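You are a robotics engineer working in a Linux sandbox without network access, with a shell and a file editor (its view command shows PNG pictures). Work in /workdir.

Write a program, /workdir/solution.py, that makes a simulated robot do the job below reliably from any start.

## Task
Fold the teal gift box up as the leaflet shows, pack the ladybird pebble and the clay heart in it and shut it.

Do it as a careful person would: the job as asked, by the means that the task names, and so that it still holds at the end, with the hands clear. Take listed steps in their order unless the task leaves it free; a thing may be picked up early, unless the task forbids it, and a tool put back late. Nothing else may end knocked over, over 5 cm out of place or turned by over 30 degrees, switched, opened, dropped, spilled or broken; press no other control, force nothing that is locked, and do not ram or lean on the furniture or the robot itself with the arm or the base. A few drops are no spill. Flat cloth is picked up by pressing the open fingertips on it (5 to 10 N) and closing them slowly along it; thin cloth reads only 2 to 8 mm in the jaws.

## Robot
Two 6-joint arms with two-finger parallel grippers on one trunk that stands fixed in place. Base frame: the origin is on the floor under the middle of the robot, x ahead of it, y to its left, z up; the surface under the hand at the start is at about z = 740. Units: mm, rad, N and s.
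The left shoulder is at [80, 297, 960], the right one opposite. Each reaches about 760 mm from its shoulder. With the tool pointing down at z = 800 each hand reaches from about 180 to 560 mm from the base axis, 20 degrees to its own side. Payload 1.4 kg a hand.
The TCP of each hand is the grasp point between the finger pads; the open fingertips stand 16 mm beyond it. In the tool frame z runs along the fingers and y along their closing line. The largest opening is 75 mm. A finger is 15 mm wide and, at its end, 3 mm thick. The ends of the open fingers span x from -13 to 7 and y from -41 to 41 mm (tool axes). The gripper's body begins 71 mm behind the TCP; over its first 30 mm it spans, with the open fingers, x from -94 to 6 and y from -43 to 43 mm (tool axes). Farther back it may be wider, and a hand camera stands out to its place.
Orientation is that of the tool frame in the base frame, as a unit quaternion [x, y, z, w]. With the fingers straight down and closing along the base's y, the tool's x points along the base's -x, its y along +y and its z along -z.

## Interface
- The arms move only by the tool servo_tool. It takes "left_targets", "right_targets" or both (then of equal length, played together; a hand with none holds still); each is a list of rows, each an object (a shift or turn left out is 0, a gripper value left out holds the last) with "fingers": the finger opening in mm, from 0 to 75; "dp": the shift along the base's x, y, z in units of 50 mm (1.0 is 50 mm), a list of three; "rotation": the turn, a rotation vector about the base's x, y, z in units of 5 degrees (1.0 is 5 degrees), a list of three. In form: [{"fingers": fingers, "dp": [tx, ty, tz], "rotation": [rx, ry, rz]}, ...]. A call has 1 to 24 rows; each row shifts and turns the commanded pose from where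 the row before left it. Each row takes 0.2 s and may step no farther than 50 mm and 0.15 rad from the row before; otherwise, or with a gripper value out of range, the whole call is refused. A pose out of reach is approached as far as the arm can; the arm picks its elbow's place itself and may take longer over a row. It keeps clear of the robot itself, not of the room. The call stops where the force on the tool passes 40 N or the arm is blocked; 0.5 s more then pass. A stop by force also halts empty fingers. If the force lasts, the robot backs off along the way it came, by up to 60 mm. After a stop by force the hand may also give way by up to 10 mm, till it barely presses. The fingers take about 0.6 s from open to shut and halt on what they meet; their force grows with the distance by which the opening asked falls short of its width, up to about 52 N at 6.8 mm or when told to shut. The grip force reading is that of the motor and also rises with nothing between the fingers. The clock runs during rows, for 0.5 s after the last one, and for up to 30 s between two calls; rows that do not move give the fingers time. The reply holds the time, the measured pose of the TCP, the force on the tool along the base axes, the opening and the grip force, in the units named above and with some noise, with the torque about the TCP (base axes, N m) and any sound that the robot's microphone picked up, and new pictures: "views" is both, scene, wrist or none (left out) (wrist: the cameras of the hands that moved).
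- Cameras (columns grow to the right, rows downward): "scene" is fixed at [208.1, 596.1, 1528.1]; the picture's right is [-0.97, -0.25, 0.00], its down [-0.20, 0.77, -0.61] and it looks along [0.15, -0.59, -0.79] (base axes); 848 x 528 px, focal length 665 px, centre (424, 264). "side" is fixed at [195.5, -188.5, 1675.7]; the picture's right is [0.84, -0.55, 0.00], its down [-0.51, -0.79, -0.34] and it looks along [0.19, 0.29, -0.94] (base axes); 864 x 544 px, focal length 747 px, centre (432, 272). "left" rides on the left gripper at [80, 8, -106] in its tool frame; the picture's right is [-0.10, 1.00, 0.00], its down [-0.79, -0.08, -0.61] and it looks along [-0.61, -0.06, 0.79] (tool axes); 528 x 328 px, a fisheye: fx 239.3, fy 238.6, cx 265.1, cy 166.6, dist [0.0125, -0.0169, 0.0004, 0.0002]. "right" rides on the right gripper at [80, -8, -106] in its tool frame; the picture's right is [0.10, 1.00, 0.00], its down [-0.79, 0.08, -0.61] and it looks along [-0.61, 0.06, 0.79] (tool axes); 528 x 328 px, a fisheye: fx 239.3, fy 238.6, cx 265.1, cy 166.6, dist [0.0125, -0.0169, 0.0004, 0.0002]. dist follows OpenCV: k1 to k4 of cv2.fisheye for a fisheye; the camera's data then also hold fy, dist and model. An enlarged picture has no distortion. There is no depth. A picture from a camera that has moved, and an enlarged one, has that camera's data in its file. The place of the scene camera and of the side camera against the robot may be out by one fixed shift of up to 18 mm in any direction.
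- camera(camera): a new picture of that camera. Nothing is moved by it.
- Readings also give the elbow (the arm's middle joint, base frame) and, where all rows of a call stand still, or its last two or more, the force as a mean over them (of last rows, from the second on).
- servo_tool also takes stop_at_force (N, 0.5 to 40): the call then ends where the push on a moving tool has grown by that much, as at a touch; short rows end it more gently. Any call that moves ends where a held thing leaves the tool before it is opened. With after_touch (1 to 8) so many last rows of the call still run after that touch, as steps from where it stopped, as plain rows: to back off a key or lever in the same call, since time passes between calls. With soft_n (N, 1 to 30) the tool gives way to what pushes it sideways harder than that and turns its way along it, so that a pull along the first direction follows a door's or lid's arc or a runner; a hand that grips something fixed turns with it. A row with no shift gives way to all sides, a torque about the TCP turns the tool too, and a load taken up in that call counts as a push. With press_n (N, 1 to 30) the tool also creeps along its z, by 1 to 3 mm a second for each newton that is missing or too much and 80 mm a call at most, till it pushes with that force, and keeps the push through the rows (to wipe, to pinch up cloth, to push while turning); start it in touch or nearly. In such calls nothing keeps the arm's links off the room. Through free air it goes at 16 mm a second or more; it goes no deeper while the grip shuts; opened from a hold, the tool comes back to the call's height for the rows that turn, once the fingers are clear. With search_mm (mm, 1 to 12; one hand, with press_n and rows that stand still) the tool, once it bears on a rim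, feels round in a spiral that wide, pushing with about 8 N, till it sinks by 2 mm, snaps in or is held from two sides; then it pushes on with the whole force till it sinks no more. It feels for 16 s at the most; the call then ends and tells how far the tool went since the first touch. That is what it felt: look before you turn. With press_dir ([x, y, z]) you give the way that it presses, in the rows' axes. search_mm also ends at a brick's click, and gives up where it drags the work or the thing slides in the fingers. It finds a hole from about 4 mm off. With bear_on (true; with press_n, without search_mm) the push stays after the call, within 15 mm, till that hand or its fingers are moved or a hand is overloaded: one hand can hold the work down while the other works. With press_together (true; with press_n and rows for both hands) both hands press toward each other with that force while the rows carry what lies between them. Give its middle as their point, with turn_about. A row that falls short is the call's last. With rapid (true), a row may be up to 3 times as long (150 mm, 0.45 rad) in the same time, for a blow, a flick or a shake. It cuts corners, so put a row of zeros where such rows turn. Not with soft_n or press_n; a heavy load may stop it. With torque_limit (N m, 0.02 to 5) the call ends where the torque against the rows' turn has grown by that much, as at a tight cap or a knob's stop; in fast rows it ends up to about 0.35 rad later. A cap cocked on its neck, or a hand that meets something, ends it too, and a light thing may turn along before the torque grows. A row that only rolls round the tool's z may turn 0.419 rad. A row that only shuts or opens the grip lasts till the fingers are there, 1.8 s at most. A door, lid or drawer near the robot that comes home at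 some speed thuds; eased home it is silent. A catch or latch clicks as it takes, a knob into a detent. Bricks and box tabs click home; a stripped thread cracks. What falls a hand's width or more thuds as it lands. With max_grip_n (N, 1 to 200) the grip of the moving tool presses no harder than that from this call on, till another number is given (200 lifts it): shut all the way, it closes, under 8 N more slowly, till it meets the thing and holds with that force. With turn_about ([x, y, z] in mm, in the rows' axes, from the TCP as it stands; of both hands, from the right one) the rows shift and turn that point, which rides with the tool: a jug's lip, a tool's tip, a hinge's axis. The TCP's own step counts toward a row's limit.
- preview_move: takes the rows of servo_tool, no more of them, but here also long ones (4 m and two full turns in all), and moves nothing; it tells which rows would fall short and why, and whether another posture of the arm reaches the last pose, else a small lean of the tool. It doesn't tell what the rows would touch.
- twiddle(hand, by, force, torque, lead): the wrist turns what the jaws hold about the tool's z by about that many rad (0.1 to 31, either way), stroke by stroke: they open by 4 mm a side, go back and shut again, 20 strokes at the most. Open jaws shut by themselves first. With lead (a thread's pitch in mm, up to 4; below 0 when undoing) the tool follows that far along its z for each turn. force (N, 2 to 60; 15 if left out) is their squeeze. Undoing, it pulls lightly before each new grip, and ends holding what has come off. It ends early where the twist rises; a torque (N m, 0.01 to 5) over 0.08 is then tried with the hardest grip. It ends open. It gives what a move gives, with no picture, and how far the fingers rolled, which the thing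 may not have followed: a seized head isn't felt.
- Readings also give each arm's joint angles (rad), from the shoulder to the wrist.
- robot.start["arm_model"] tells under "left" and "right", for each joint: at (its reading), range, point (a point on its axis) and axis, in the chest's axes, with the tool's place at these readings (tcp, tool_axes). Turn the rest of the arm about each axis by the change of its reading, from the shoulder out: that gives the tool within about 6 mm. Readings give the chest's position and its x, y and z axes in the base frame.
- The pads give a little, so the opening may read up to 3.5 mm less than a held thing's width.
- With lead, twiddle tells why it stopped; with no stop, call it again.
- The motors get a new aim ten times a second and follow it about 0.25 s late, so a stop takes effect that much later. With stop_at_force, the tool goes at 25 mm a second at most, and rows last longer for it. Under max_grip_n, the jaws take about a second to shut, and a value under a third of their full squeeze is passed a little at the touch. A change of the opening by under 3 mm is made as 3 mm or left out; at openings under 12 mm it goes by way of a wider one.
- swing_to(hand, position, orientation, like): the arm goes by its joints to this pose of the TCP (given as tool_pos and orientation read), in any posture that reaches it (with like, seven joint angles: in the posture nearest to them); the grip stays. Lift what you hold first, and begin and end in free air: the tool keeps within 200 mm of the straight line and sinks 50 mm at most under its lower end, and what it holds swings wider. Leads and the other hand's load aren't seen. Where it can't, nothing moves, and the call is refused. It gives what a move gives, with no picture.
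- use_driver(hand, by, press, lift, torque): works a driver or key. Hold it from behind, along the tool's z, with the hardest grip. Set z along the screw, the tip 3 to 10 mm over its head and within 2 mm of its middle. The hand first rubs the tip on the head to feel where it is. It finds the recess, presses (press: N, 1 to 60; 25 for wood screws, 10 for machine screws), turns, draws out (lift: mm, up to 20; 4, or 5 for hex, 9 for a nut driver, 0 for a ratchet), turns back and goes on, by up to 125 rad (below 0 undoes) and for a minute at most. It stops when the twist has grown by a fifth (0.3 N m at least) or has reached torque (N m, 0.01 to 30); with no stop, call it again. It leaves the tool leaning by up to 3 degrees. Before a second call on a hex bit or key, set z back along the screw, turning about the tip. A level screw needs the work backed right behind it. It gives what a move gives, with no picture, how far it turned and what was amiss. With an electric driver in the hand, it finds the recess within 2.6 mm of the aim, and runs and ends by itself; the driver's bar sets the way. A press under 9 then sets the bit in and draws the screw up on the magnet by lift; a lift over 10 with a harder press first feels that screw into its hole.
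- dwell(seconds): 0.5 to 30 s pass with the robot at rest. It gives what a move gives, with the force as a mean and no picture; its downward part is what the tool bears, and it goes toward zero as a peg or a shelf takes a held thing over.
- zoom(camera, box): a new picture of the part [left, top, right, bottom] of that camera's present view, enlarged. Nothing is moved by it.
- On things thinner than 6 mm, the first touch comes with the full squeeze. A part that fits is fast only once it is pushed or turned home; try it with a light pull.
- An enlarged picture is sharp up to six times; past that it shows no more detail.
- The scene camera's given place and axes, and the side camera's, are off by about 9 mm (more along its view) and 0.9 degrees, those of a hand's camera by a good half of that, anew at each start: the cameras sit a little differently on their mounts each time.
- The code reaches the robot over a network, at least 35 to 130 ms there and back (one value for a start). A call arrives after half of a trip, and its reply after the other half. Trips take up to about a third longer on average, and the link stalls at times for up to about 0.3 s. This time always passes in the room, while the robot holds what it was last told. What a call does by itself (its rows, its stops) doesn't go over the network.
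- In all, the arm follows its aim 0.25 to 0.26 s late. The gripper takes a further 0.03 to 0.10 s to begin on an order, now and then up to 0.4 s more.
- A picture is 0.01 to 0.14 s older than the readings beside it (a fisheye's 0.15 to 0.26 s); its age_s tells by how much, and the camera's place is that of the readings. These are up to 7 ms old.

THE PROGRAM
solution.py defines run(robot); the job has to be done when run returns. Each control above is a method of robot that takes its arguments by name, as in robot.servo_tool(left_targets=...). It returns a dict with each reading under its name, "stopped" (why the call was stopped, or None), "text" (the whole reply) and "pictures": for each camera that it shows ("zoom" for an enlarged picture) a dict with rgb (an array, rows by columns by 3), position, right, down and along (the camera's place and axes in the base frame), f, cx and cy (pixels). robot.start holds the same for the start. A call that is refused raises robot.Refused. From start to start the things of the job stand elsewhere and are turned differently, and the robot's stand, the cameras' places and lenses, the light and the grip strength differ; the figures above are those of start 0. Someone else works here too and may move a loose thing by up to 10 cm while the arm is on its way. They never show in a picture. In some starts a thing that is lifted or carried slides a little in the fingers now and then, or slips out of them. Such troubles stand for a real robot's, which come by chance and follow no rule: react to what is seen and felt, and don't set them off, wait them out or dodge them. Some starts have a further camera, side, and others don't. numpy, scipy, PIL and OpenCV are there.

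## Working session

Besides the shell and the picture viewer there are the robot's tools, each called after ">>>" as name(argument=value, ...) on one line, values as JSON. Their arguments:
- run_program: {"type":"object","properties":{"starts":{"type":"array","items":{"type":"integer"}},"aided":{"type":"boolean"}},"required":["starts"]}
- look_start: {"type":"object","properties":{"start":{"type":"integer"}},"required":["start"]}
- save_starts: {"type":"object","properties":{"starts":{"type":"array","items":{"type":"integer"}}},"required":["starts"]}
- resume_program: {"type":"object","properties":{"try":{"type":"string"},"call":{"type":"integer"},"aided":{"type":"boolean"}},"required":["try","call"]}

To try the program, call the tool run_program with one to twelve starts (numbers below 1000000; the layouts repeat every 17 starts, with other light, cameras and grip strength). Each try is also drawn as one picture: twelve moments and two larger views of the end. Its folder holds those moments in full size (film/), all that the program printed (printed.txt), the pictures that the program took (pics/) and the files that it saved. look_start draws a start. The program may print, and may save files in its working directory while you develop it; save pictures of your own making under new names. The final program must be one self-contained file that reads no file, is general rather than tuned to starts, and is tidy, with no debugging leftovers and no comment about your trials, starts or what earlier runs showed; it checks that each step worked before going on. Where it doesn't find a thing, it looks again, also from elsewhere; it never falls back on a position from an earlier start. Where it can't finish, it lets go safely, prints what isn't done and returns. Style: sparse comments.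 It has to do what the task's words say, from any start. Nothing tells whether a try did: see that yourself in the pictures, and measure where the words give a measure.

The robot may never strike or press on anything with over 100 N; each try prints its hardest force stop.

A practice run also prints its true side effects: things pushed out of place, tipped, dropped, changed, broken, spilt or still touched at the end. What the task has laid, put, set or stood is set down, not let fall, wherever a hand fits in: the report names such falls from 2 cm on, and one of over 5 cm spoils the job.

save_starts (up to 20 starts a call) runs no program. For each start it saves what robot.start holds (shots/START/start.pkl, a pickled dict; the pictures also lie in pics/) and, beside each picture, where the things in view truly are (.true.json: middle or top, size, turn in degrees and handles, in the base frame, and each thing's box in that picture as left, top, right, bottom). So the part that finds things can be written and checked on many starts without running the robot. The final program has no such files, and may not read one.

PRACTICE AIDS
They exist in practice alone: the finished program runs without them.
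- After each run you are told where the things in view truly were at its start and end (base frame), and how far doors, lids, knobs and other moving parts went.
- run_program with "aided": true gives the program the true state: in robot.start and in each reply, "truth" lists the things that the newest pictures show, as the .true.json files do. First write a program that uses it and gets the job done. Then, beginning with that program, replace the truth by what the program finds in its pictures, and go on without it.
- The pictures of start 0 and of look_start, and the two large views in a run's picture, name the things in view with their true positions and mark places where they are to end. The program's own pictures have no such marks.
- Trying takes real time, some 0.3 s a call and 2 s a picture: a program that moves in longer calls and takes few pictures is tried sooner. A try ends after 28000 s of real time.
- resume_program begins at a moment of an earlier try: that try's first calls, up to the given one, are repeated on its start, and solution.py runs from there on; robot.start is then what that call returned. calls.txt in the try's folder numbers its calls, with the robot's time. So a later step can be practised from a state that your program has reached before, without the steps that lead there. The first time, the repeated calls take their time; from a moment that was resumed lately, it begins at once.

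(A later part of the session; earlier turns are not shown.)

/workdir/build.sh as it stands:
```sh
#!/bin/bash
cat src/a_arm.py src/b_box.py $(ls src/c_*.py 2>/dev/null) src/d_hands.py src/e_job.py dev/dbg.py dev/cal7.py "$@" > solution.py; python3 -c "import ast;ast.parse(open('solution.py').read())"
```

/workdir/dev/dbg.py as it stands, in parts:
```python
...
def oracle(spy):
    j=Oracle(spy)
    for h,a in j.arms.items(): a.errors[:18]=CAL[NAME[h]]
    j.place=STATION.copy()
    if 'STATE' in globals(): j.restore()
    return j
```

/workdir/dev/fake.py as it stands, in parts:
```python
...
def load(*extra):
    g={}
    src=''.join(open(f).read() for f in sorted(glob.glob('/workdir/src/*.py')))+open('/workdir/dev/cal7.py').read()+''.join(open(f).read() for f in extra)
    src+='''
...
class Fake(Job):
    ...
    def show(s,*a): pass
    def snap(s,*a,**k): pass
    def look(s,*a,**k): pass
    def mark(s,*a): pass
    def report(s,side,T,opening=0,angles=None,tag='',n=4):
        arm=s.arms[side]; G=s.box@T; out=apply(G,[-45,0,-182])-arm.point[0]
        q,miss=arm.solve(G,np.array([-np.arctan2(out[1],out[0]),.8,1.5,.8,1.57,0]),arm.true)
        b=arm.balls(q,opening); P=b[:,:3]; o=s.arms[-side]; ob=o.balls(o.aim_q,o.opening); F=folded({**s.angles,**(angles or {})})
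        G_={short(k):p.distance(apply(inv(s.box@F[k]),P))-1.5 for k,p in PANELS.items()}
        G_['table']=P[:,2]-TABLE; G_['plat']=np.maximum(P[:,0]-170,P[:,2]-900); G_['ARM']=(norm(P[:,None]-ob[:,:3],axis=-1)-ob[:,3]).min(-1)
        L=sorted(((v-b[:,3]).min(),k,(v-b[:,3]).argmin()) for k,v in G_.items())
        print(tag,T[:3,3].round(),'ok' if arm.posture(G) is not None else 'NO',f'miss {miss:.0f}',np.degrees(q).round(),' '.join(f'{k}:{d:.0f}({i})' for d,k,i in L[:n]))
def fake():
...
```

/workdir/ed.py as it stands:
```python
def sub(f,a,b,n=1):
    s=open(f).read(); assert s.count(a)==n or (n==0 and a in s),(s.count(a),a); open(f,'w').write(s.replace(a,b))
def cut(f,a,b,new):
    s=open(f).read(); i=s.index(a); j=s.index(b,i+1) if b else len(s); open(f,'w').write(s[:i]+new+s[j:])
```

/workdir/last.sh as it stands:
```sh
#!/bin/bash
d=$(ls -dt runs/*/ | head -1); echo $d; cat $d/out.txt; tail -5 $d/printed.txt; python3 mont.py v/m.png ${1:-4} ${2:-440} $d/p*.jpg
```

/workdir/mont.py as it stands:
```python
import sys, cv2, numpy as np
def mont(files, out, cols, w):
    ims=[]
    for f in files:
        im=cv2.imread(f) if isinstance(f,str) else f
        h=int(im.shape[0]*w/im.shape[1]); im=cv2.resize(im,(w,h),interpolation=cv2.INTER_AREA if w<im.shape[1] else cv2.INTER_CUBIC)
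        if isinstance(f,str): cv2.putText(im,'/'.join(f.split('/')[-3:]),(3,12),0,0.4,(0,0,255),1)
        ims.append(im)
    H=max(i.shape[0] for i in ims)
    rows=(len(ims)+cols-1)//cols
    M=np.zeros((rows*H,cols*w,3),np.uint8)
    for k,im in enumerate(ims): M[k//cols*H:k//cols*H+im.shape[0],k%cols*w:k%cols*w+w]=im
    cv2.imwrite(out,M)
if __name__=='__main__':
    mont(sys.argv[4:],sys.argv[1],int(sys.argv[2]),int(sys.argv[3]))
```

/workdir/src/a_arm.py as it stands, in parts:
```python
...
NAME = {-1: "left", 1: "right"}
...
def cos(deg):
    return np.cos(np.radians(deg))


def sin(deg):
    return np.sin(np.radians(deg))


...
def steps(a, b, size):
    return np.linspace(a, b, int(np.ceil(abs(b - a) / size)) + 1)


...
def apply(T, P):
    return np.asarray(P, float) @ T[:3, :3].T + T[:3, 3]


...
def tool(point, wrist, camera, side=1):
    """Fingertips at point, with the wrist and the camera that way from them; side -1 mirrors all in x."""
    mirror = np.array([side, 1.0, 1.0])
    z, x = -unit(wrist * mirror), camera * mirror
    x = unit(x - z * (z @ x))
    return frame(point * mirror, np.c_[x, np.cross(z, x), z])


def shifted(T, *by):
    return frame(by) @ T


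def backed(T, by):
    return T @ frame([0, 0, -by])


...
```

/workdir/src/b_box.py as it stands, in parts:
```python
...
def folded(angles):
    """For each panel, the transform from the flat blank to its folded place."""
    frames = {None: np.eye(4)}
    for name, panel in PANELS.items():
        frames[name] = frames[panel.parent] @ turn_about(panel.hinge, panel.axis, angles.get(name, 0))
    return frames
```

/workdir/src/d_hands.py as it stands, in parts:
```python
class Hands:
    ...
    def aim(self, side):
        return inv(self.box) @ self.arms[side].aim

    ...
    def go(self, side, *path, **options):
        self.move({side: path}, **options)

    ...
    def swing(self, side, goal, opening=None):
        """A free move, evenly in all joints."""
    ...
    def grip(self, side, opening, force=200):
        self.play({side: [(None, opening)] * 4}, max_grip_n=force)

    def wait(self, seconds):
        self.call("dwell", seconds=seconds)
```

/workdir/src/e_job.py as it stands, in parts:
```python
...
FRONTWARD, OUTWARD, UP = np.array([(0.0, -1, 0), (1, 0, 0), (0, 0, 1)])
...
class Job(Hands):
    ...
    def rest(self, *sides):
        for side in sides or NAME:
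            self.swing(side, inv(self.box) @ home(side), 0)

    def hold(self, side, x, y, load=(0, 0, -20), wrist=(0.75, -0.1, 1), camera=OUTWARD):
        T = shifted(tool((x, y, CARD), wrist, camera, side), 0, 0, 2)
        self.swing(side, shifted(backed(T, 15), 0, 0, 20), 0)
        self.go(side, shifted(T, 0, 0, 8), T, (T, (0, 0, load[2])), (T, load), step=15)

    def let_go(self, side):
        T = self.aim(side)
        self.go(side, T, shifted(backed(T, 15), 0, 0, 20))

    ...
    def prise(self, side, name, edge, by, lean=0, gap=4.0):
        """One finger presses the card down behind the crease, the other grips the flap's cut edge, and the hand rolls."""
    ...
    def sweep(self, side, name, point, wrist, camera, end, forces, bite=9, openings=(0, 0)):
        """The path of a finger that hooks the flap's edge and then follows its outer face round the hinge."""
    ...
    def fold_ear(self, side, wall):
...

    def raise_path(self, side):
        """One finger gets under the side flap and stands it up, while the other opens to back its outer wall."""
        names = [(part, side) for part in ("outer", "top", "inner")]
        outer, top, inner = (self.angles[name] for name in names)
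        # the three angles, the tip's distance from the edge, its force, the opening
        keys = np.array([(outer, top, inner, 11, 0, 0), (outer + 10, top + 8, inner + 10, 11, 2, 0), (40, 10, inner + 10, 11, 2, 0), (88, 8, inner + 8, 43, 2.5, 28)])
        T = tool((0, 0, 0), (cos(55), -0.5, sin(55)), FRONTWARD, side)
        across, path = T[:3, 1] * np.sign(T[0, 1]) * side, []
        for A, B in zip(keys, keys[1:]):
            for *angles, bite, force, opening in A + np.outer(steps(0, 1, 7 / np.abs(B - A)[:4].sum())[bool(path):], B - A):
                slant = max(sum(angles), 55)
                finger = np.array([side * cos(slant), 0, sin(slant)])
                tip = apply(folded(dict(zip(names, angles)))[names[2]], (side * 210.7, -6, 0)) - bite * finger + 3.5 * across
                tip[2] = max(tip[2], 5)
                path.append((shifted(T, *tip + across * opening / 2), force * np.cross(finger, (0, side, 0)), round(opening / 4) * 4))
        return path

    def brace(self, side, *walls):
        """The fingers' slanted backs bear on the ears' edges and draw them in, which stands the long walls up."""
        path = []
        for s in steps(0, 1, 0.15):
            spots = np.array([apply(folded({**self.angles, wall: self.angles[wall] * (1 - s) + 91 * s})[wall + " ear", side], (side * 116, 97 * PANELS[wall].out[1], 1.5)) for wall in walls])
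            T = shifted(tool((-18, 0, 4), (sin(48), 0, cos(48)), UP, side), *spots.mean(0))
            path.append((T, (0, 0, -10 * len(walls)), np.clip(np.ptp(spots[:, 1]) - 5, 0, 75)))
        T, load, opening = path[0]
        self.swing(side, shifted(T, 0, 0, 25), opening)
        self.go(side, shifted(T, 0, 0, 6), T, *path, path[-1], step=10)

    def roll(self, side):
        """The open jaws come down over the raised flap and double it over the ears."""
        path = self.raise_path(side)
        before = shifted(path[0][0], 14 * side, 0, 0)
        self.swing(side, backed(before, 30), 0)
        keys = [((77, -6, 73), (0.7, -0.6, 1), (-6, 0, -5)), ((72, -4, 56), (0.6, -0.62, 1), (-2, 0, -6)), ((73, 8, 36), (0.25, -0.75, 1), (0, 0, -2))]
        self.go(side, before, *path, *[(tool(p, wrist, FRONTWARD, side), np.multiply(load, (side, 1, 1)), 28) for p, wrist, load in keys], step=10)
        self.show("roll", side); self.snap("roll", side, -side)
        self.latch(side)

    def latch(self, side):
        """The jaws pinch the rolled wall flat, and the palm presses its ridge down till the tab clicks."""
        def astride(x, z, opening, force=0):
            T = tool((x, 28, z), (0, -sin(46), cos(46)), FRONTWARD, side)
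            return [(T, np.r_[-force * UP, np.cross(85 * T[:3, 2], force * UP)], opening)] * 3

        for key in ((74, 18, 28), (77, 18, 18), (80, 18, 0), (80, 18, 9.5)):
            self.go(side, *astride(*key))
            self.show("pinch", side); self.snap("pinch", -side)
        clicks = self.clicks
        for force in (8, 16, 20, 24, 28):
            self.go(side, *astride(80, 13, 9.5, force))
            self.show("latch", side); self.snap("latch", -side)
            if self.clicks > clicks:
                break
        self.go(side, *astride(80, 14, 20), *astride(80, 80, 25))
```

```bash
cd /workdir && ./last.sh 4 480 | cut -c1-230
```

```text
runs/068_start7/
284 t=444 look [407.0, 5.0, 741.0] -93.0 0 front=84 back=84 feL=104 beL=102 feR=90 beR=90 oR=90 tR=57 iR=122
286 pinch R p [73.2 23.4 16.2] err [-0.8 -4.6 -1.7] F [-0.4 -0.8  3.3] o 28.3 g 0.1 q [ 43.  33. 125. -15. 122.  32.]
287 t=447 pinch [407.0, 5.0, 741.0] -93.0 0 front=84 back=84 feL=104 beL=102 feR=89 beR=89 oR=89 tR=40 iR=119
288 pinch R p [78.7 25.  16.4] err [ 1.7 -3.  -1.6] F [-0.7 -1.5  1.1] o 16.5 g 1.8 q [ 43.  32. 126. -16. 123.  31.]
289 t=449 pinch [407.0, 5.0, 741.0] -93.0 0 front=84 back=84 feL=105 beL=103 feR=90 beR=90 oR=90 tR=46 iR=124
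290 pinch R p [82.4 25.3 16.1] err [ 2.4 -2.7 -1.9] F [-1.9 -0.4 -0.3] o 8.3 g 47.4 q [ 43.  32. 126. -16. 123.  31.]
291 t=450 pinch [407.0, 5.0, 741.0] -93.0 0 front=84 back=84 feL=105 beL=103 feR=90 beR=90 oR=90 tR=57 iR=123
292 pinch R p [81.7 25.9 16.1] err [ 1.7 -2.1 -1.9] F [-2.6 -0.3  0.4] o 9.9 g 6.1 q [ 43.  32. 126. -16. 123.  31.]
293 t=452 pinch [407.0, 5.0, 741.0] -93.0 0 front=85 back=84 feL=105 beL=103 feR=90 beR=90 oR=90 tR=57 iR=122
  >> 294 stopped in row 3 (right hand): the held thing left the tool; the commanded pose is now the measured one
295 latch R p [81.3 24.8 13.4] err [ 1.3 -3.1  0.4] F [-0.2 -2.3 12.8] o 9.1 g 2.0 q [ 43.  33. 126. -17. 122.  31.]
296 t=454 latch [408.0, 6.0, 741.0] -93.0 0 front=85 back=84 feL=99 beL=96 feR=90 beR=90 oR=90 tR=61 iR=119
297 latch R p [80.8 23.2 11.1] err [ 0.8 -4.8 -1.9] F [-0.  -4.9 20. ] o 9.1 g 2.5 q [ 43.  33. 126. -17. 122.  31.]
298 t=455 latch [408.0, 6.0, 741.0] -93.0 0 front=86 back=84 feL=98 beL=96 feR=90 beR=90 oR=90 tR=63 iR=116
299 latch R p [81.9 21.7  9.2] err [ 1.8 -6.3 -3.8] F [-1.2 -4.  24.8] o 9.1 g 2.1 q [ 43.  33. 126. -17. 122.  31.]
300 t=457 latch [408.0, 6.0, 741.0] -93.0 0 front=86 back=84 feL=98 beL=96 feR=90 beR=90 oR=90 tR=67 iR=113
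301 latch R p [84.  18.8  4.5] err [ 4.  -9.2 -8.5] F [-1.8 -3.  26.4] o 9.1 g 2.9 q [ 43.  34. 126. -17. 122.  31.]
302 t=458 latch [408.0, 6.0, 741.0] -93.0 0 front=86 back=84 feL=98 beL=96 feR=89 beR=89 oR=90 tR=75 iR=105
  >> 303 heard: click
303 latch R p [84.4 17.3  0.5] err [  4.3 -10.7 -12.5] F [-1.9 -2.9 27.9] o 9.3 g 3.0 q [ 43.  34. 126. -17. 122.  31.]
304 t=459 latch [409.0, 6.0, 741.0] -93.0 0 front=86 back=85 feL=98 beL=96 feR=89 beR=89 oR=90 tR=88 iR=92
310 t=467 look [409.0, 6.0, 741.0] -93.0 0 front=86 back=85 feL=98 beL=96 iL=18 tR=90 iR=90
317 t=476 look [408.0, 6.0, 741.0] -93.0 0 feL=95 beL=94 iL=18 feR=89 beR=89 oR=90 tR=90 iR=90
MARK rollR 317
```

```bash
cd /workdir; for r in 046 048; do echo "== $r"; sed -n '/^def main/,$p' runs/${r}_start7/solution.py;  cat runs/${r}_start7/out.txt | cut -c1-200; done
```

```text
== 046
def main(spy):
    j=oracle(spy)
    for s in NAME: j.prise(s,('inner',s),(s*210.7,-25),42,12,8); j.rest(s); j.look()
    j.prise(1,'front',(50,-110),28); j.look(); j.mark('prised')
    j.hold(-1,40,20,(0,-3,-20))
    pre,path=j.sweep(1,'front',(45,-110),(.85,-.38,1),OUTWARD,132,(9,3.5),10)
    j.swing(1,shifted(pre,0,0,25),0); j.trace=3; j.go(1,pre,*path); j.trace=0; j.show('sw',1); j.snap('sw')
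    j.wait(8); j.go(1,*[p[0] for p in path[::-1][:11]]); j.go(1,backed(j.aim(1),40)); j.look(); j.mark('front')
85 prise L p [-180.   -27.2    4.4] err [-2.1 -2.2 -1.6] F [-3.9 -0.7 22.3] o 64.3 g 10.4 q [ 21.  33. 115.  23.  96.  19.]
86 prise L p [-178.4  -27.3    7.8] err [-0.5 -2.4 -1.2] F [-6.1 -1.4 22. ] o 64.2 g 9.8 q [ 24.  34. 113.  27. 102.  22.]
87 prise L p [-176.8  -27.1   10.9] err [ 0.7 -2.1 -1. ] F [-4.1 -1.6 21.8] o 63.8 g 8.4 q [ 27.  36. 109.  31. 107.  24.]
88 prise L p [-175.2  -26.9   13.6] err [ 1.6 -1.9 -0.9] F [-5.  -1.1 22.4] o 63.7 g 9.5 q [ 30.  39. 105.  36. 113.  27.]
89 prise L p [-173.2  -27.    16.2] err [ 2.6 -2.  -0.9] F [-5.3 -1.2 23.8] o 62.7 g 7.9 q [ 32.  42. 101.  41. 117.  29.]
90 prise L p [-171.8  -26.8   18.1] err [ 2.9 -1.8 -1.2] F [-6.4 -3.  24.3] o 61.0 g 8.5 q [ 35.  46.  96.  47. 122.  33.]
91 prise L p [-169.2  -26.9   19.7] err [ 4.1 -1.9 -1.6] F [-6.1 -1.9 24.1] o 59.8 g 7.9 q [ 37.  50.  91.  53. 127.  36.]
93 t=148 prise [399.0, 3.0, 742.0] -93.0 0 back=72 iL=43
100 t=156 look [399.0, 3.0, 742.0] -93.0 0 iL=19
104 prise R p [178.8 -28.1   3.3] err [ 0.8 -3.1 -2.7] F [ 4.6 -1.5 20. ] o 64.2 g 12.7 q [ 26.  30. 121.  19. 100.  22.]
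105 prise R p [177.7 -28.    6.7] err [-0.1 -3.  -2.3] F [ 4.5 -0.6 21.2] o 64.0 g 11.4 q [ 29.  32. 116.  25. 105.  25.]
106 prise R p [175.9 -27.5   9.9] err [-1.6 -2.5 -1.9] F [ 5.  -1.7 22.2] o 63.8 g 9.4 q [ 31.  34. 113.  29. 110.  27.]
107 prise R p [174.2 -26.9  12.9] err [-2.6 -1.9 -1.7] F [ 6.8 -1.4 24.8] o 63.5 g 8.6 q [ 34.  37. 107.  36. 115.  30.]
108 prise R p [172.6 -26.7  15.3] err [-3.3 -1.7 -1.7] F [ 4.4 -1.5 23.2] o 60.8 g 13.2 q [ 37.  41. 102.  42. 120.  33.]
109 prise R p [170.7 -26.3  17.6] err [-4.  -1.3 -1.7] F [ 5.5 -1.8 23.1] o 60.5 g 10.9 q [ 39.  45.  96.  49. 124.  36.]
110 prise R p [168.7 -26.   19.5] err [-4.7 -1.  -1.8] F [ 6.2 -3.6 26. ] o 59.8 g 8.2 q [ 40.  50.  90.  56. 127.  40.]
112 t=174 prise [399.0, 2.0, 742.0] -93.0 0 back=72 iL=19 tR=2 iR=42
118 t=182 look [399.0, 2.0, 742.0] -93.0 0 iL=19 iR=18
122 prise R p [ 50.9 -75.5   2.2] err [ 0.9 -0.2 -2.8] F [ 1.9 -4.9 21.7] o 70.7 g 7.5 q [ 50.  44.  96.  40.  90. -42.]
123 prise R p [ 51.1 -74.2   5.3] err [ 1.1  1.1 -2.6] F [ 0.4 -5.1 22.5] o 70.2 g 14.5 q [ 48.  47.  90.  47.  86. -45.]
124 prise R p [ 51.  -72.8   8.7] err [ 1.   2.3 -2.1] F [ 2.4 -6.8 21.9] o 69.8 g 12.1 q [ 46.  50.  84.  53.  82. -47.]
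125 prise R p [ 50.9 -71.   11.3] err [ 0.9  3.6 -2.2] F [ 2.3 -7.  22.4] o 69.1 g 8.6 q [ 45.  54.  77.  61.  79. -50.]
126 prise R p [ 51.  -69.2  13.9] err [ 1.   4.6 -2.2] F [ 1.9 -5.4 22.5] o 67.4 g 8.6 q [ 43.  59.  69.  68.  75. -53.]
128 t=199 prise [398.0, 2.0, 741.0] -93.0 0 front=32 back=72 iL=19 iR=18
133 t=202 look [398.0, 2.0, 741.0] -93.0 0 front=12 back=72 iL=19 iR=18
MARK prised 133
  >> 134 left hand out of reach, approached as far as the arm can: row 13 (row 13: the arm would meet the other arm; short by 13.0 mm and 0.087 rad)
TROUBLE a move was cut short (out of reach)
== 048
def main(spy):
    j=oracle(spy); j.rest(1)
    j.hold(-1,40,12,(0,-3,-20),(.65,-.15,1))
    pre,path=j.sweep(1,'front',(55,-110),(.7,-.22,1),OUTWARD,132,(8,3.5),10,(75,35))
    j.swing(1,shifted(pre,0,0,25),75); j.trace=3; j.go(1,pre,*path); j.trace=0; j.show('sw',1); j.snap('sw')
    j.wait(8); j.go(1,*[p[0] for p in path[::-1][:11]]); j.go(1,backed(j.aim(1),40)); j.look(); j.mark('front')
   138 3 [ 56. -67.  16.] e [ 1.  1. -2.] [ 0. -0. -0.] F [ 0. -3. -4.] o 75.0 g 0.0 [398.0, 2.0, 741.0] -93.0 front=14 back=71 iL=19
   139 6 [ 59. -53.  37.] e [4. 6. 1.] [ 2. -1. -1.] F [ 1. -5. -2.] o 75.0 g 0.2 [401.0, 2.0, 741.0] -91.0 front=34 back=71 iL=19
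   140 9 [ 58. -40.  52.] e [3. 7. 2.] [ 2. -1. -1.] F [ 2. -6. -1.] o 75.0 g 0.4 [401.0, 2.0, 741.0] -91.0 front=54 back=71
   141 12 [ 54. -18.  66.] e [-1. 16.  9.] [ 3.  0. -1.] F [ 2. -6. -0.] o 64.8 g 1.8 [401.0, 2.0, 741.0] -91.0 front=84 back=71
   142 15 [ 54. -12.  65.] e [-1. 13.  7.] [ 3.  0. -1.] F [ 2. -6.  1.] o 49.9 g 1.6 [401.0, 2.0, 741.0] -91.0 front=98 back=71
   143 18 [53. -6. 61.] e [-2. 10.  7.] [ 2.  0. -1.] F [ 4. -7.  5.] o 34.7 g 0.9 [401.0, 2.0, 741.0] -91.0 front=112 back=71
   144 21 [51. -3. 52.] e [-4. -0.  5.] [ 0.  1. -0.] F [ 3. -8.  5.] o 34.7 g 0.8 [401.0, 2.0, 741.0] -91.0 front=118 back=71
   145 24 [51. -2. 51.] e [-4. -4.  7.] [-1.  1. -0.] F [  5. -12.   9.] o 35.0 g 2.0 [401.0, 2.0, 741.0] -91.0 front=119 back=71
145 sw R p [51.5 -2.3 51.1] err [-3.5 -3.8  7.4] F [  4.9 -11.7   9.4] o 35.0 g 2.0 q [ 34.  23. 125.  -2.  70. -56.]
147 t=227 sw [401.0, 2.0, 741.0] -91.0 0 front=119 back=71
154 t=241 look [401.0, 2.0, 741.0] -91.0 0 front=70 back=71 iL=19
MARK front 154
```

```bash
cd /workdir && python3 - <<'E'
from ed import *
f='src/e_job.py'
cut(f,"    def raise_path","    def brace",'''    def roll_path(self, side):
        """One finger stands the side flap up and takes its edge round over the ears, while the other backs the outer wall."""
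        names = [(part, side) for part in ("outer", "top", "inner")]
        start = np.array([self.angles[name] for name in names])
        keys = []  # the leading tip's place, the fingers' slant and forward lean, the opening, the push
        for outer in [start[0], *steps(start[0] + 8, 84, 8)]:
            angles = np.r_[outer, start[1:] + 9 * (outer > start[0])]
            edge, slant = apply(folded(dict(zip(names, angles)))[names[2]], (side * 210.7, 6, 0)), max(angles.sum(), 55)
            x, z = side * edge[0] - 12 * cos(slant) + 2.5, max(edge[2] - 12 * sin(slant) - 2, 5)
            keys.append((x, 6, z, 55, 34, np.interp(outer, (40, 84), (0, 56)), *1.6 * (outer > start[0]) * np.array([-sin(slant), cos(slant)])))
        keys += [(46, 6, 88, 62, 34, 64, -1.5, -1), (38, 6, 68, 64, 34, 64, 0, -2), (38, 8, 60, 66, 35, 54, 0, -2), (41, 12, 46, 70, 38, 50, 0, -2),
                 (50, 20, 28, 80, 42, 38, 0, -1), (60, 28, 18, 90, 46, 28, 0, 0)]
        path = []
        for x, y, z, slant, lean, opening, *push in keys:
            middle = x + opening / 2 * sin(slant), y, z - opening / 2 * cos(slant)
            T = tool(middle, (cos(slant), -sin(lean) / cos(lean), sin(slant)), FRONTWARD, side)
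            path.append((T, (side * push[0], 0, push[1]), opening))
        return path

''')
cut(f,"    def roll(","    def latch",'''    def steady(self, side):
        """Takes hold of a finished side wall."""
        T = tool((79.6, 15, 28), (0, -sin(38), cos(38)), FRONTWARD, side)
        self.swing(side, shifted(T, 0, 0, 60), 30)
        self.go(side, T, T, step=15)
        self.grip(side, 0, 25)
        self.go(side, (T, (0, 0, -6)))

    def release(self, side):
        self.grip(side, 30)
        self.go(side, shifted(self.aim(side), 0, 0, 60))

    def roll(self, side):
        path = self.roll_path(side)
        before = shifted(path[0][0], 14 * side, 0, 0)
        self.swing(side, backed(before, 30), 0)
        self.go(side, before, *path, step=10)
        self.show("roll", side); self.snap("roll", side, -side)
        self.latch(side)

    def raise_front(self):
        self.hold(-1, 50, 18, (0, -3, -20), (0.4, -0.03, 1))
        before, path = self.sweep(1, "front", (55, -110), (0.7, -0.22, 1), OUTWARD, 132, (6, 3.5), 10, (75, 35))
        self.swing(1, shifted(before, 0, 0, 25), 75)
        self.go(1, before, *path)
        self.wait(8)
        self.snap("front", 1)
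        self.go(1, *[p[0] for p in path[:-12:-1]], backed(path[-11][0], 40))
        self.let_go(-1)

''')
sub(f,"for key in ((74, 18, 28), (77, 18, 18)","for key in ((77, 18, 18)")
sub(f,"(8, 16, 20, 24, 28)","(8, 16, 20, 24, 28, 31)")
E
cat > dev/x2.py <<'E'
def main(spy):
    j=oracle(spy)
    for s in NAME: j.prise(s,('inner',s),(s*210.7,-25),42,12,3.5); j.rest(s); j.look()
    j.prise(1,'front',(50,-110),28); j.rest(1); j.look(); j.mark('prised')
    j.raise_front(); j.rest(); j.look(); j.mark('front')
    for s in (1,-1):
        j.hold(-s,45,0,(0,0,-20),(.65,-.1,1))
        for w in ('back','front'):
            j.fold_ear(s,w); j.look()
        j.let_go(-s); j.rest(); j.look()
    j.mark('ears4')
    j.brace(-1,'front','back'); j.look()
    j.trace=3; j.roll(1); j.trace=0; j.rest(1); j.look(); j.let_go(-1); j.rest(); j.look(); j.mark('rollR')
    if not j.clicks: return
    j.steady(1); j.look()
    j.trace=3; j.roll(-1); j.trace=0; j.rest(-1); j.release(1); j.rest(); j.look(); j.mark('rollL')
E
cat > t10.py <<'E'
import sys; sys.path.insert(0,'dev'); from fake import load
globals().update(load('runs/066_start7/mark_ears4.txt'))
j=fake(); 
j.brace(-1,'front','back'); j.angles.update(front=88,back=88)
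j.angles['top',1]=12; j.angles['inner',1]=1
for T,F,o in j.roll_path(1): j.report(1,T,o,tag=round(o))
j.let_go(-1); j.rest(); j.steady(1); j.report(1,j.aim(1),10)
for T,F,o in j.roll_path(-1)[-7:]: j.report(-1,T,o,tag=round(o))
E
python3 t10.py;./build.sh runs/029_start7/mark_s2.txt dev/x2.py
```

```text
0 [205.   6.   5.] ok miss 0 [  1.  30. 149. -41.  65.  20.] iR:-4(1) table:3(0) tR:50(0) plat:51(29)
0 [193.   6.  38.] ok miss 0 [  4.  20. 149. -33.  67.  22.] iR:21(0) table:36(0) plat:52(29) tR:52(0)
0 [185.   6.  53.] ok miss 0 [  5.  17. 148. -29.  68.  23.] iR:37(0) table:51(0) plat:52(29) tR:58(0)
0 [176.   6.  66.] ok miss 0 [  7.  13. 147. -26.  69.  25.] iR:52(0) plat:53(29) table:64(0) tR:65(0)
0 [166.   6.  78.] ok miss 0 [  9.  11. 146. -23.  71.  27.] plat:53(29) wR:61(1) iR:66(0) tR:73(0)
0 [155.   6.  87.] ok miss 0 [ 12.   9. 145. -21.  72.  28.] wR:53(0) plat:54(29) iR:78(0) tR:82(0)
8 [146.   6.  94.] ok miss 0 [ 14.   8. 144. -19.  74.  30.] wR:46(0) plat:54(29) back:75(0) beR:76(0)
17 [137.   6.  98.] ok miss 0 [ 15.   8. 144. -19.  75.  31.] wR:42(1) plat:55(29) back:65(0) front:69(2)
27 [127.   6. 100.] ok miss 0 [ 17.   8. 143. -18.  76.  33.] wR:36(3) plat:55(29) lid:61(0) back:62(0)
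37 [116.   6. 100.] ok miss 0 [ 19.   8. 142. -19.  78.  34.] wR:35(3) lid:52(0) plat:56(29) tuck:57(1)
46 [105.   6.  98.] ok miss 0 [ 21.  10. 141. -19.  79.  36.] wR:35(3) lid:46(0) tuck:50(1) plat:56(29)
56 [94.  6. 95.] ok miss 0 [ 23.  11. 141. -21.  81.  37.] wR:35(3) lid:40(3) tuck:43(3) beR:48(8)
64 [74.  6. 73.] ok miss 0 [ 30.  16. 136. -18.  90.  37.] beR:26(8) feR:28(8) lid:30(7) wR:30(13)
64 [67.  6. 54.] ok miss 0 [ 32.  21. 135. -20.  92.  38.] beR:16(8) feR:17(8) wR:26(22) lid:27(24)
54 [63.  8. 49.] ok miss 0 [ 34.  22. 134. -20.  95.  38.] beR:7(8) feR:11(8) lid:24(24) wR:24(22)
50 [64. 12. 37.] ok miss 0 [ 36.  24. 134. -22. 101.  37.] beR:7(8) feR:11(9) wR:23(22) lid:23(24)
38 [69. 20. 25.] ok miss 0 [ 40.  28. 130. -20. 112.  34.] beR:4(9) feR:7(10) oR:17(8) base:18(8)
28 [74. 28. 18.] ok miss 0 [ 43.  32. 126. -17. 122.  30.] beR:-0(11) feR:5(12) base:13(0) oR:13(8)
 [80. 15. 28.] ok miss 0 [ 41.  29. 122.  -4. 116.  32.] beR:-9(1) feR:-0(2) lid:19(24) tuck:19(24)
56 [-91.   6.  93.] ok miss 0 [ 19.  16. 135. -15.  72.  36.] wL:35(11) lid:39(11) tuck:41(11) beL:44(0)
64 [-74.   6.  73.] ok miss 0 [ 25.  19. 132. -13.  81.  36.] beL:26(0) lid:30(15) feL:31(0) tuck:31(15)
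64 [-67.   6.  54.] ok miss 0 [ 27.  23. 131. -16.  84.  36.] beL:15(0) feL:20(0) lid:27(22) wL:28(24)
54 [-63.   8.  49.] ok miss 0 [ 29.  24. 131. -16.  87.  36.] beL:7(0) feL:14(0) lid:24(22) wL:25(24)
50 [-64.  12.  37.] ok miss 0 [ 31.  27. 131. -19.  92.  36.] beL:7(0) feL:15(1) lid:23(22) wL:24(24)
38 [-69.  20.  25.] ok miss 0 [ 35.  30. 128. -19. 104.  32.] beL:3(1) feL:10(10) oL:17(0) base:18(0)
28 [-74.  28.  18.] ok miss 0 [ 38.  33. 126. -19. 114.  28.] beL:-0(3) feL:6(12) base:13(8) oL:13(0)
```

>>> resume_program(try="029_start7", call=81, aided=true)

```text
start 7: the program ran to its end; ended at 418 s after 173 calls; force stops 0; side effects: none; picture: runs/069_start7/film.png
truly, at the start (base frame, mm): teal gift box middle [364.0, -8.0, 741.0], turned -98.0 degrees; ladybird pebble middle [286.0, 249.0, 751.0], turned -126.0 degrees; teal gift box inside top [368.0, -8.0, 743.0], turned -98.0 degrees; clay heart middle [290.0, -398.0, 748.0], turned -104.0 degrees; teal gift box right inner wall middle [340.0, -187.0, 741.0], turned to -0.0 degrees (shut 90.0, open 0.0); teal gift box right wall top middle [345.0, -154.0, 741.0], turned to -0.0 degrees (shut 90.0, open 0.0); teal gift box right outer wall middle [349.0, -121.0, 741.0], turned to -0.0 degrees (shut 90.0, open 0.0); teal gift box right back ear middle [428.0, -118.0, 741.0], turned to 0.0 degrees (shut 90.0, open 0.0); teal gift box right lid wing middle [507.0, -122.0, 741.0], turned to 0.0 degrees (shut 90.0, open 0.0); teal gift box right front ear middle [273.0, -98.0, 741.0], turned to -0.0 degrees (shut 90.0, open 0.0); teal gift box left front ear middle [300.0, 103.0, 741.0], turned to -0.0 degrees (shut 90.0, open 0.0); teal gift box front wall middle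 [286.0, 3.0, 741.0], turned to 0.0 degrees (shut 90.0, open 0.0); teal gift box back wall middle [443.0, -18.0, 741.0], turned to -0.0 degrees (shut 90.0, open 0.0); teal gift box left outer wall middle [379.0, 105.0, 741.0], turned to -0.0 degrees (shut 90.0, open 0.0); teal gift box left wall top middle [384.0, 139.0, 741.0], turned to -0.0 degrees (shut 90.0, open 0.0); teal gift box lid middle [520.0, -28.0, 741.0], turned to -0.0 degrees (shut 90.0, open 0.0)
truly, at the end (base frame, mm): teal gift box middle [409.0, 1.0, 741.0], turned -88.0 degrees; ladybird pebble middle [286.0, 249.0, 751.0], turned -126.0 degrees; teal gift box inside top [413.0, 1.0, 743.0], turned -88.0 degrees; clay heart middle [290.0, -398.0, 748.0], turned -104.0 degrees; teal gift box left inner wall middle [404.0, 179.0, 753.0], turned to 19.6 degrees (shut 90.0, open 0.0); teal gift box right wall top middle [412.0, -120.0, 793.0], turned to 39.5 degrees (shut 90.0, open 0.0); teal gift box left wall top middle [405.0, 148.0, 742.0], turned to 0.7 degrees (shut 90.0, open 0.0); teal gift box right inner wall middle [412.0, -92.0, 803.0], turned to 75.1 degrees (shut 90.0, open 0.0); teal gift box left lid wing middle [479.0, 97.0, 847.0], turned to 0.0 degrees (shut 90.0, open 0.0); teal gift box right lid wing middle [484.0, -92.0, 847.0], turned to 1.3 degrees (shut 90.0, open 0.0); teal gift box right outer wall middle [412.0, -102.0, 766.0], turned to 51.7 degrees (shut 90.0, open 0.0); teal gift box left outer wall middle [406.0, 115.0, 742.0], turned to 0.6 degrees (shut 90.0, open 0.0); teal gift box left front ear middle [371.0, 80.0, 775.0], turned to 89.3 degrees (shut 90.0, open 0.0); teal gift box right front ear middle [375.0, -80.0, 775.0], turned to 89.4 degrees (shut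 90.0, open 0.0); teal gift box left back ear middle [442.0, 78.0, 774.0], turned to 99.9 degrees (shut 90.0, open 0.0); teal gift box right back ear middle [446.0, -79.0, 774.0], turned to 87.8 degrees (shut 90.0, open 0.0)
truly, parts that move: teal gift box right inner wall turns from 90 (shut) to 0 (open) degrees: -0 at the start, -0 to 135.1 on the way, 75.1 at the end; teal gift box right wall top turns from 90 (shut) to 0 (open) degrees: -0 at the start, -0 to 70.5 on the way, 39.5 at the end; teal gift box right outer wall turns from 90 (shut) to 0 (open) degrees: -0 at the start, -0.1 to 90.5 on the way, 51.7 at the end; teal gift box right back ear turns from 90 (shut) to 0 (open) degrees: 0 at the start, -0.6 to 164.3 on the way, 87.8 at the end; teal gift box right lid wing turns from 90 (shut) to 0 (open) degrees: 0 at the start, 0 to 3.4 on the way, 1.3 at the end; teal gift box right front ear turns from 90 (shut) to 0 (open) degrees: -0 at the start, -0 to 162.3 on the way, 89.4 at the end; teal gift box left front ear turns from 90 (shut) to 0 (open) degrees: -0 at the start, -0 to 172 on the way, 89.3 at the end; teal gift box front wall turns from 90 (shut) to 0 (open) degrees: 0 at the start, 0 to 127.3 on the way, 75 at the end
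```

```bash
cd /workdir && ./last.sh 5 380 | cut -c1-230
```

```text
runs/069_start7/
85 prise L p [-176.5  -27.4    4.2] err [-0.8 -2.4 -2. ] F [-4.4  0.3 22.9] o 68.6 g 7.4 q [ 22.  33. 115.  23.  96.  20.]
86 prise L p [-175.6  -27.4    8.1] err [-0.  -2.4 -1.3] F [-4.7 -0.4 22. ] o 66.6 g 11.4 q [ 25.  35. 112.  27. 102.  22.]
87 prise L p [-173.9  -27.4   10.9] err [ 1.2 -2.4 -1.5] F [-4.1 -1.9 21.3] o 66.2 g 9.9 q [ 27.  36. 109.  31. 107.  24.]
88 prise L p [-172.2  -27.2   13.9] err [ 2.2 -2.2 -1.5] F [-5.6 -2.2 22.5] o 65.8 g 7.9 q [ 30.  39. 105.  36. 113.  27.]
89 prise L p [-170.7  -27.3   16.7] err [ 2.6 -2.3 -1.4] F [-4.9 -1.2 23.6] o 64.2 g 7.8 q [ 33.  42. 100.  42. 118.  30.]
90 prise L p [-169.9  -27.    18.1] err [ 2.2 -2.  -2.4] F [-3.9  0.2 22.7] o 59.5 g 13.3 q [ 35.  46.  96.  47. 122.  33.]
91 prise L p [-167.1  -27.1   19.8] err [ 3.5 -2.1 -3. ] F [-5.5 -1.7 23.5] o 59.0 g 10.5 q [ 37.  50.  90.  54. 127.  37.]
93 t=148 prise [399.0, 1.0, 742.0] -93.0 0 back=72 iL=44
100 t=156 look [399.0, 1.0, 742.0] -93.0 0 iL=20
104 prise R p [176.6 -28.2   3.4] err [ 0.9 -3.2 -2.7] F [ 2.9  0.8 20.5] o 69.1 g 10.5 q [ 26.  30. 120.  20. 100.  22.]
105 prise R p [175.1 -28.    7.5] err [-0.5 -3.  -1.9] F [ 4.7 -1.4 21.8] o 68.8 g 8.4 q [ 29.  32. 116.  25. 106.  25.]
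106 prise R p [173.5 -27.8  11. ] err [-1.6 -2.8 -1.5] F [ 4.  -1.9 21. ] o 67.4 g 9.5 q [ 32.  34. 112.  30. 111.  28.]
107 prise R p [172.3 -27.5  13.5] err [-2.1 -2.6 -1.9] F [ 5.4 -0.7 21.5] o 66.9 g 7.6 q [ 34.  37. 108.  36. 115.  30.]
108 prise R p [170.8 -27.   16.3] err [-2.5 -2.  -1.8] F [ 6.8 -1.5 23.6] o 65.4 g 7.5 q [ 36.  41. 102.  42. 119.  33.]
109 prise R p [170.6 -27.   18.1] err [-1.4 -2.  -2.4] F [ 7.3 -2.1 23. ] o 59.8 g 5.8 q [ 39.  46.  96.  50. 124.  36.]
110 prise R p [168.1 -26.7  19.7] err [-2.5 -1.7 -3.1] F [ 6.7 -4.1 24. ] o 58.9 g 10.7 q [ 40.  50.  90.  57. 128.  40.]
112 t=173 prise [398.0, 0.0, 742.0] -93.0 0 back=72 iL=20 iR=44
118 t=181 look [398.0, 1.0, 742.0] -93.0 0 iL=20 iR=20
122 prise R p [ 50.4 -75.1   2.1] err [ 0.5  0.2 -2.9] F [ 1.4 -5.5 23.1] o 70.1 g 13.1 q [ 50.  44.  96.  40.  90. -43.]
123 prise R p [ 50.3 -74.1   5.6] err [ 0.3  1.2 -2.4] F [ 2.5 -5.8 22.5] o 69.8 g 11.8 q [ 48.  47.  90.  47.  85. -45.]
124 prise R p [ 50.5 -72.5   8.4] err [ 0.5  2.6 -2.4] F [ 2.7 -6.6 21.7] o 69.3 g 9.2 q [ 46.  50.  84.  53.  82. -48.]
125 prise R p [ 50.2 -71.2  11.3] err [ 0.2  3.3 -2.2] F [ 1.1 -5.1 22.9] o 67.7 g 10.2 q [ 45.  54.  78.  60.  79. -50.]
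126 prise R p [ 50.4 -69.5  14. ] err [ 0.4  4.3 -2.1] F [ 1.5 -5.7 22.2] o 65.8 g 8.9 q [ 43.  59.  70.  68.  75. -53.]
128 t=198 prise [398.0, 1.0, 741.0] -93.0 0 front=31 back=71 iL=20 iR=20
134 t=208 look [398.0, 1.0, 741.0] -93.0 0 iL=20 iR=20
MARK prised 134
141 t=234 front [405.0, -1.0, 741.0] -88.0 0 front=127 back=71
149 t=250 look [405.0, -1.0, 741.0] -88.0 0 iL=20 iR=20
MARK front 149
155 t=269 ear [405.0, -1.0, 741.0] -88.0 0 front=75 back=58 beR=164
160 t=273 look [405.0, -1.0, 741.0] -88.0 0 front=75 back=60 beR=95 iR=20
165 t=290 ear [404.0, -1.0, 741.0] -88.0 0 front=66 back=60 iL=20 feR=162 beR=95 iR=20
170 t=294 look [404.0, -1.0, 741.0] -88.0 0 front=66 back=60 iL=20 feR=94 beR=95 iR=20
177 t=305 look [405.0, -1.0, 741.0] -88.0 0 iL=20 feR=94 beR=95 iR=20
183 t=324 ear [404.0, -2.0, 741.0] -88.0 0 front=66 back=58 beL=171 feR=94 beR=95
188 t=328 look [404.0, -2.0, 741.0] -88.0 0 front=66 back=59 beL=100 iL=20 feR=94 beR=95
193 t=345 ear [406.0, -2.0, 741.0] -89.0 0 front=62 back=59 feL=172 beL=100 iL=20 feR=94 beR=95 iR=20
198 t=349 look [406.0, -2.0, 741.0] -89.0 0 front=62 back=59 feL=100 beL=100 iL=20 feR=94 beR=95 iR=20
205 t=360 look [406.0, -2.0, 741.0] -89.0 0 feL=100 beL=100 iL=20 feR=94 beR=95 iR=20
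MARK ears4 205
211 t=370 look [406.0, -2.0, 741.0] -89.0 0 front=88 back=89 feL=105 beL=106 iL=20 feR=94 beR=95
   213 3 [187.   7.  43.] e [-1.  1.  1.] [1. 0. 0.] F [ 2. -2. -1.] o 0.0 g 36.7 [406.0, -2.0, 741.0] -89.0 front=88 back=89 feL=106 beL=108 feR=94 oR=3 tR=9 iR=39
   214 6 [158.   8.  80.] e [-4.  2.  1.] [0. 1. 1.] F [ 2.  0. -4.] o 0.0 g 36.5 [406.0, -2.0, 741.0] -89.0 front=88 back=89 feL=106 beL=108 oR=26 tR=11 iR=40
   215 9 [128.   7.  99.] e [-4.  1.  1.] [0. 1. 0.] F [ 2.  1. -5.] o 17.0 g 0.0 [406.0, -2.0, 741.0] -89.0 front=88 back=89 feL=106 beL=108 feR=94 oR=52 tR=10 iR=38
   216 12 [ 94.   6. 100.] e [-7. -0.  3.] [0. 1. 1.] F [1. 1. 0.] o 46.7 g 0.1 [406.0, -2.0, 741.0] -89.0 front=88 back=90 feL=107 beL=108 feR=94 beR=95 oR=76 tR=9 iR=36
   217 15 [63.  5. 54.] e [-3. -1.  0.] [-0.  1.  0.] F [ 3. -2.  2.] o 63.8 g 0.5 [406.0, -2.0, 741.0] -89.0 front=89 back=90 feL=107 beL=108 feR=94 beR=95 oR=90 tR=14 iR=80
   218 18 [68. 15. 21.] e [-1. -5. -3.] [-1. -0.  1.] F [ 3. -3.  2.] o 38.4 g 0.9 [407.0, -2.0, 741.0] -89.0 front=89 back=90 feL=107 beL=109 feR=91 beR=92 oR=89 tR=10 iR=135
  >> 219 stopped in row 2 (right hand): the held thing left the tool; the commanded pose is now the measured one
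   220 21 [73. 22. 16.] e [-1. -6. -2.] [-1. -1.  1.] F [ 2. -4.  4.] o 27.4 g 2.3 [407.0, -1.0, 741.0] -89.0 front=90 back=90 feL=97 beL=100 feR=90 oR=90 tR=23 iR=135
220 roll R p [73.2 21.7 16.4] err [-0.8 -6.3 -1.6] F [ 1.8 -4.3  3.6] o 27.4 g 2.3 q [ 42.  32. 127. -18. 119.  26.]
222 t=387 roll [407.0, -1.0, 741.0] -89.0 0 front=90 back=90 feL=97 beL=100 feR=90 oR=90 tR=23 iR=135
223 pinch R p [77.2 23.  16.3] err [ 0.3 -5.  -1.7] F [-1.4 -1.6  3.3] o 18.1 g 4.9 q [ 42.  32. 127. -19. 119.  26.]
224 t=388 pinch [408.0, -1.0, 741.0] -88.0 0 front=90 back=90 feL=97 beL=100 feR=90 oR=90 tR=41 iR=128
225 pinch R p [81.5 24.  16. ] err [ 1.5 -4.  -2. ] F [-1.4 -0.8 -0.8] o 8.2 g 53.1 q [ 41.  32. 128. -20. 119.  25.]
226 t=389 pinch [408.0, -1.0, 742.0] -88.0 0 front=91 back=90 feL=98 beL=100 feR=90 beR=90 oR=90 tR=56 iR=123
227 pinch R p [80.7 24.7 16.2] err [ 0.7 -3.3 -1.8] F [-2.7  1.   0.5] o 10.2 g 7.0 q [ 41.  32. 128. -20. 119.  25.]
228 t=391 pinch [408.0, 0.0, 741.0] -88.0 0 front=91 back=90 feL=97 beL=100 feR=90 beR=90 oR=90 tR=55 iR=122
  >> 229 stopped in row 4 (right hand): the held thing left the tool; the commanded pose is now the measured one
230 latch R p [80.3 23.6 13.1] err [ 0.3 -4.4  0.1] F [ 1.6 -2.5 13.5] o 9.1 g 1.8 q [ 41.  32. 128. -21. 118.  25.]
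231 t=394 latch [409.0, 0.0, 741.0] -88.0 0 front=91 back=90 feL=95 beL=100 feR=90 beR=90 oR=90 tR=61 iR=119
232 latch R p [79.7 21.9 10.8] err [-0.3 -6.1 -2.2] F [ 0.7 -3.5 20.2] o 9.1 g 1.3 q [ 41.  32. 128. -21. 118.  26.]
233 t=395 latch [409.0, 0.0, 741.0] -88.0 0 front=91 back=90 feL=94 beL=100 feR=90 beR=90 oR=90 tR=63 iR=117
234 latch R p [80.2 20.6  9. ] err [ 0.2 -7.4 -4. ] F [-0.3 -4.  25.6] o 9.1 g 1.9 q [ 41.  33. 128. -21. 118.  26.]
235 t=397 latch [409.0, 0.0, 741.0] -88.0 0 front=91 back=90 feL=94 beL=100 feR=90 beR=90 oR=90 tR=66 iR=113
236 latch R p [82.7 16.4  2.8] err [  2.7 -11.6 -10.2] F [-0.9 -1.9 26.7] o 9.3 g 2.3 q [ 41.  33. 129. -21. 118.  26.]
237 t=398 latch [409.0, 0.0, 741.0] -88.0 0 front=91 back=83 feL=94 beL=100 feR=90 beR=90 oR=90 tR=69 iR=111
238 latch R p [82.3 15.5  1.8] err [  2.3 -12.5 -11.2] F [-0.  -1.6 30.1] o 9.3 g 1.8 q [ 41.  33. 129. -21. 118.  26.]
239 t=399 latch [409.0, 0.0, 741.0] -88.0 0 front=91 back=83 feL=94 beL=100 feR=90 beR=90 oR=90 tR=70 iR=110
240 latch R p [82.2 14.7  1.1] err [  2.2 -13.3 -11.9] F [-1.  -2.4 32.4] o 9.3 g 2.2 q [ 41.  33. 129. -21. 118.  26.]
241 t=400 latch [409.0, 0.0, 741.0] -88.0 0 front=91 back=83 feL=94 beL=100 feR=90 beR=90 oR=90 tR=70 iR=110
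247 t=409 look [409.0, 1.0, 742.0] -88.0 0 front=92 back=83 feL=94 beL=100 iL=20 feR=89 beR=88
254 t=418 look [409.0, 1.0, 741.0] -88.0 0 feL=89 beL=100 iL=20 feR=89 beR=88 oR=52 tR=40 iR=75
MARK rollR 254
```

```bash
cd /workdir && ls runs/069_start7/*.jpg | tr '\n' ' '; python3 - <<'E'
import cv2,numpy as np
ims=[cv2.imread(f'/workdir/runs/069_start7/p{n}_latch.jpg') for n in (231,235,237,241)]
cv2.imwrite('/workdir/v/m.png',np.vstack([np.hstack([cv2.resize(i,None,fx=1.6,fy=1.6,interpolation=cv2.INTER_CUBIC) for i in ims[k:k+2]]) for k in (0,2)]))
E
```

```text
runs/069_start7/p093_prise.jpg runs/069_start7/p100_look.jpg runs/069_start7/p112_prise.jpg runs/069_start7/p118_look.jpg runs/069_start7/p128_prise.jpg runs/069_start7/p134_look.jpg runs/069_start7/p141_front.jpg runs/069_start7/p149_look.jpg runs/069_start7/p155_ear.jpg runs/069_start7/p160_look.jpg runs/069_start7/p165_ear.jpg runs/069_start7/p170_look.jpg runs/069_start7/p177_look.jpg runs/069_start7/p183_ear.jpg runs/069_start7/p188_look.jpg runs/069_start7/p193_ear.jpg runs/069_start7/p198_look.jpg runs/069_start7/p205_look.jpg runs/069_start7/p211_look.jpg runs/069_start7/p213_tr.jpg runs/069_start7/p214_tr.jpg runs/069_start7/p215_tr.jpg runs/069_start7/p216_tr.jpg runs/069_start7/p217_tr.jpg runs/069_start7/p218_tr.jpg runs/069_start7/p220_tr.jpg runs/069_start7/p221_roll.jpg runs/069_start7/p222_roll.jpg runs/069_start7/p224_pinch.jpg runs/069_start7/p226_pinch.jpg runs/069_start7/p228_pinch.jpg runs/069_start7/p231_latch.jpg runs/069_start7/p233_latch.jpg runs/069_start7/p235_latch.jpg runs/069_start7/p237_latch.jpg runs/069_start7/p239_latch.jpg runs/069_start7/p241_latch.jpg runs/069_start7/p247_look.jpg runs/069_start7/p254_look.jpg 
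```

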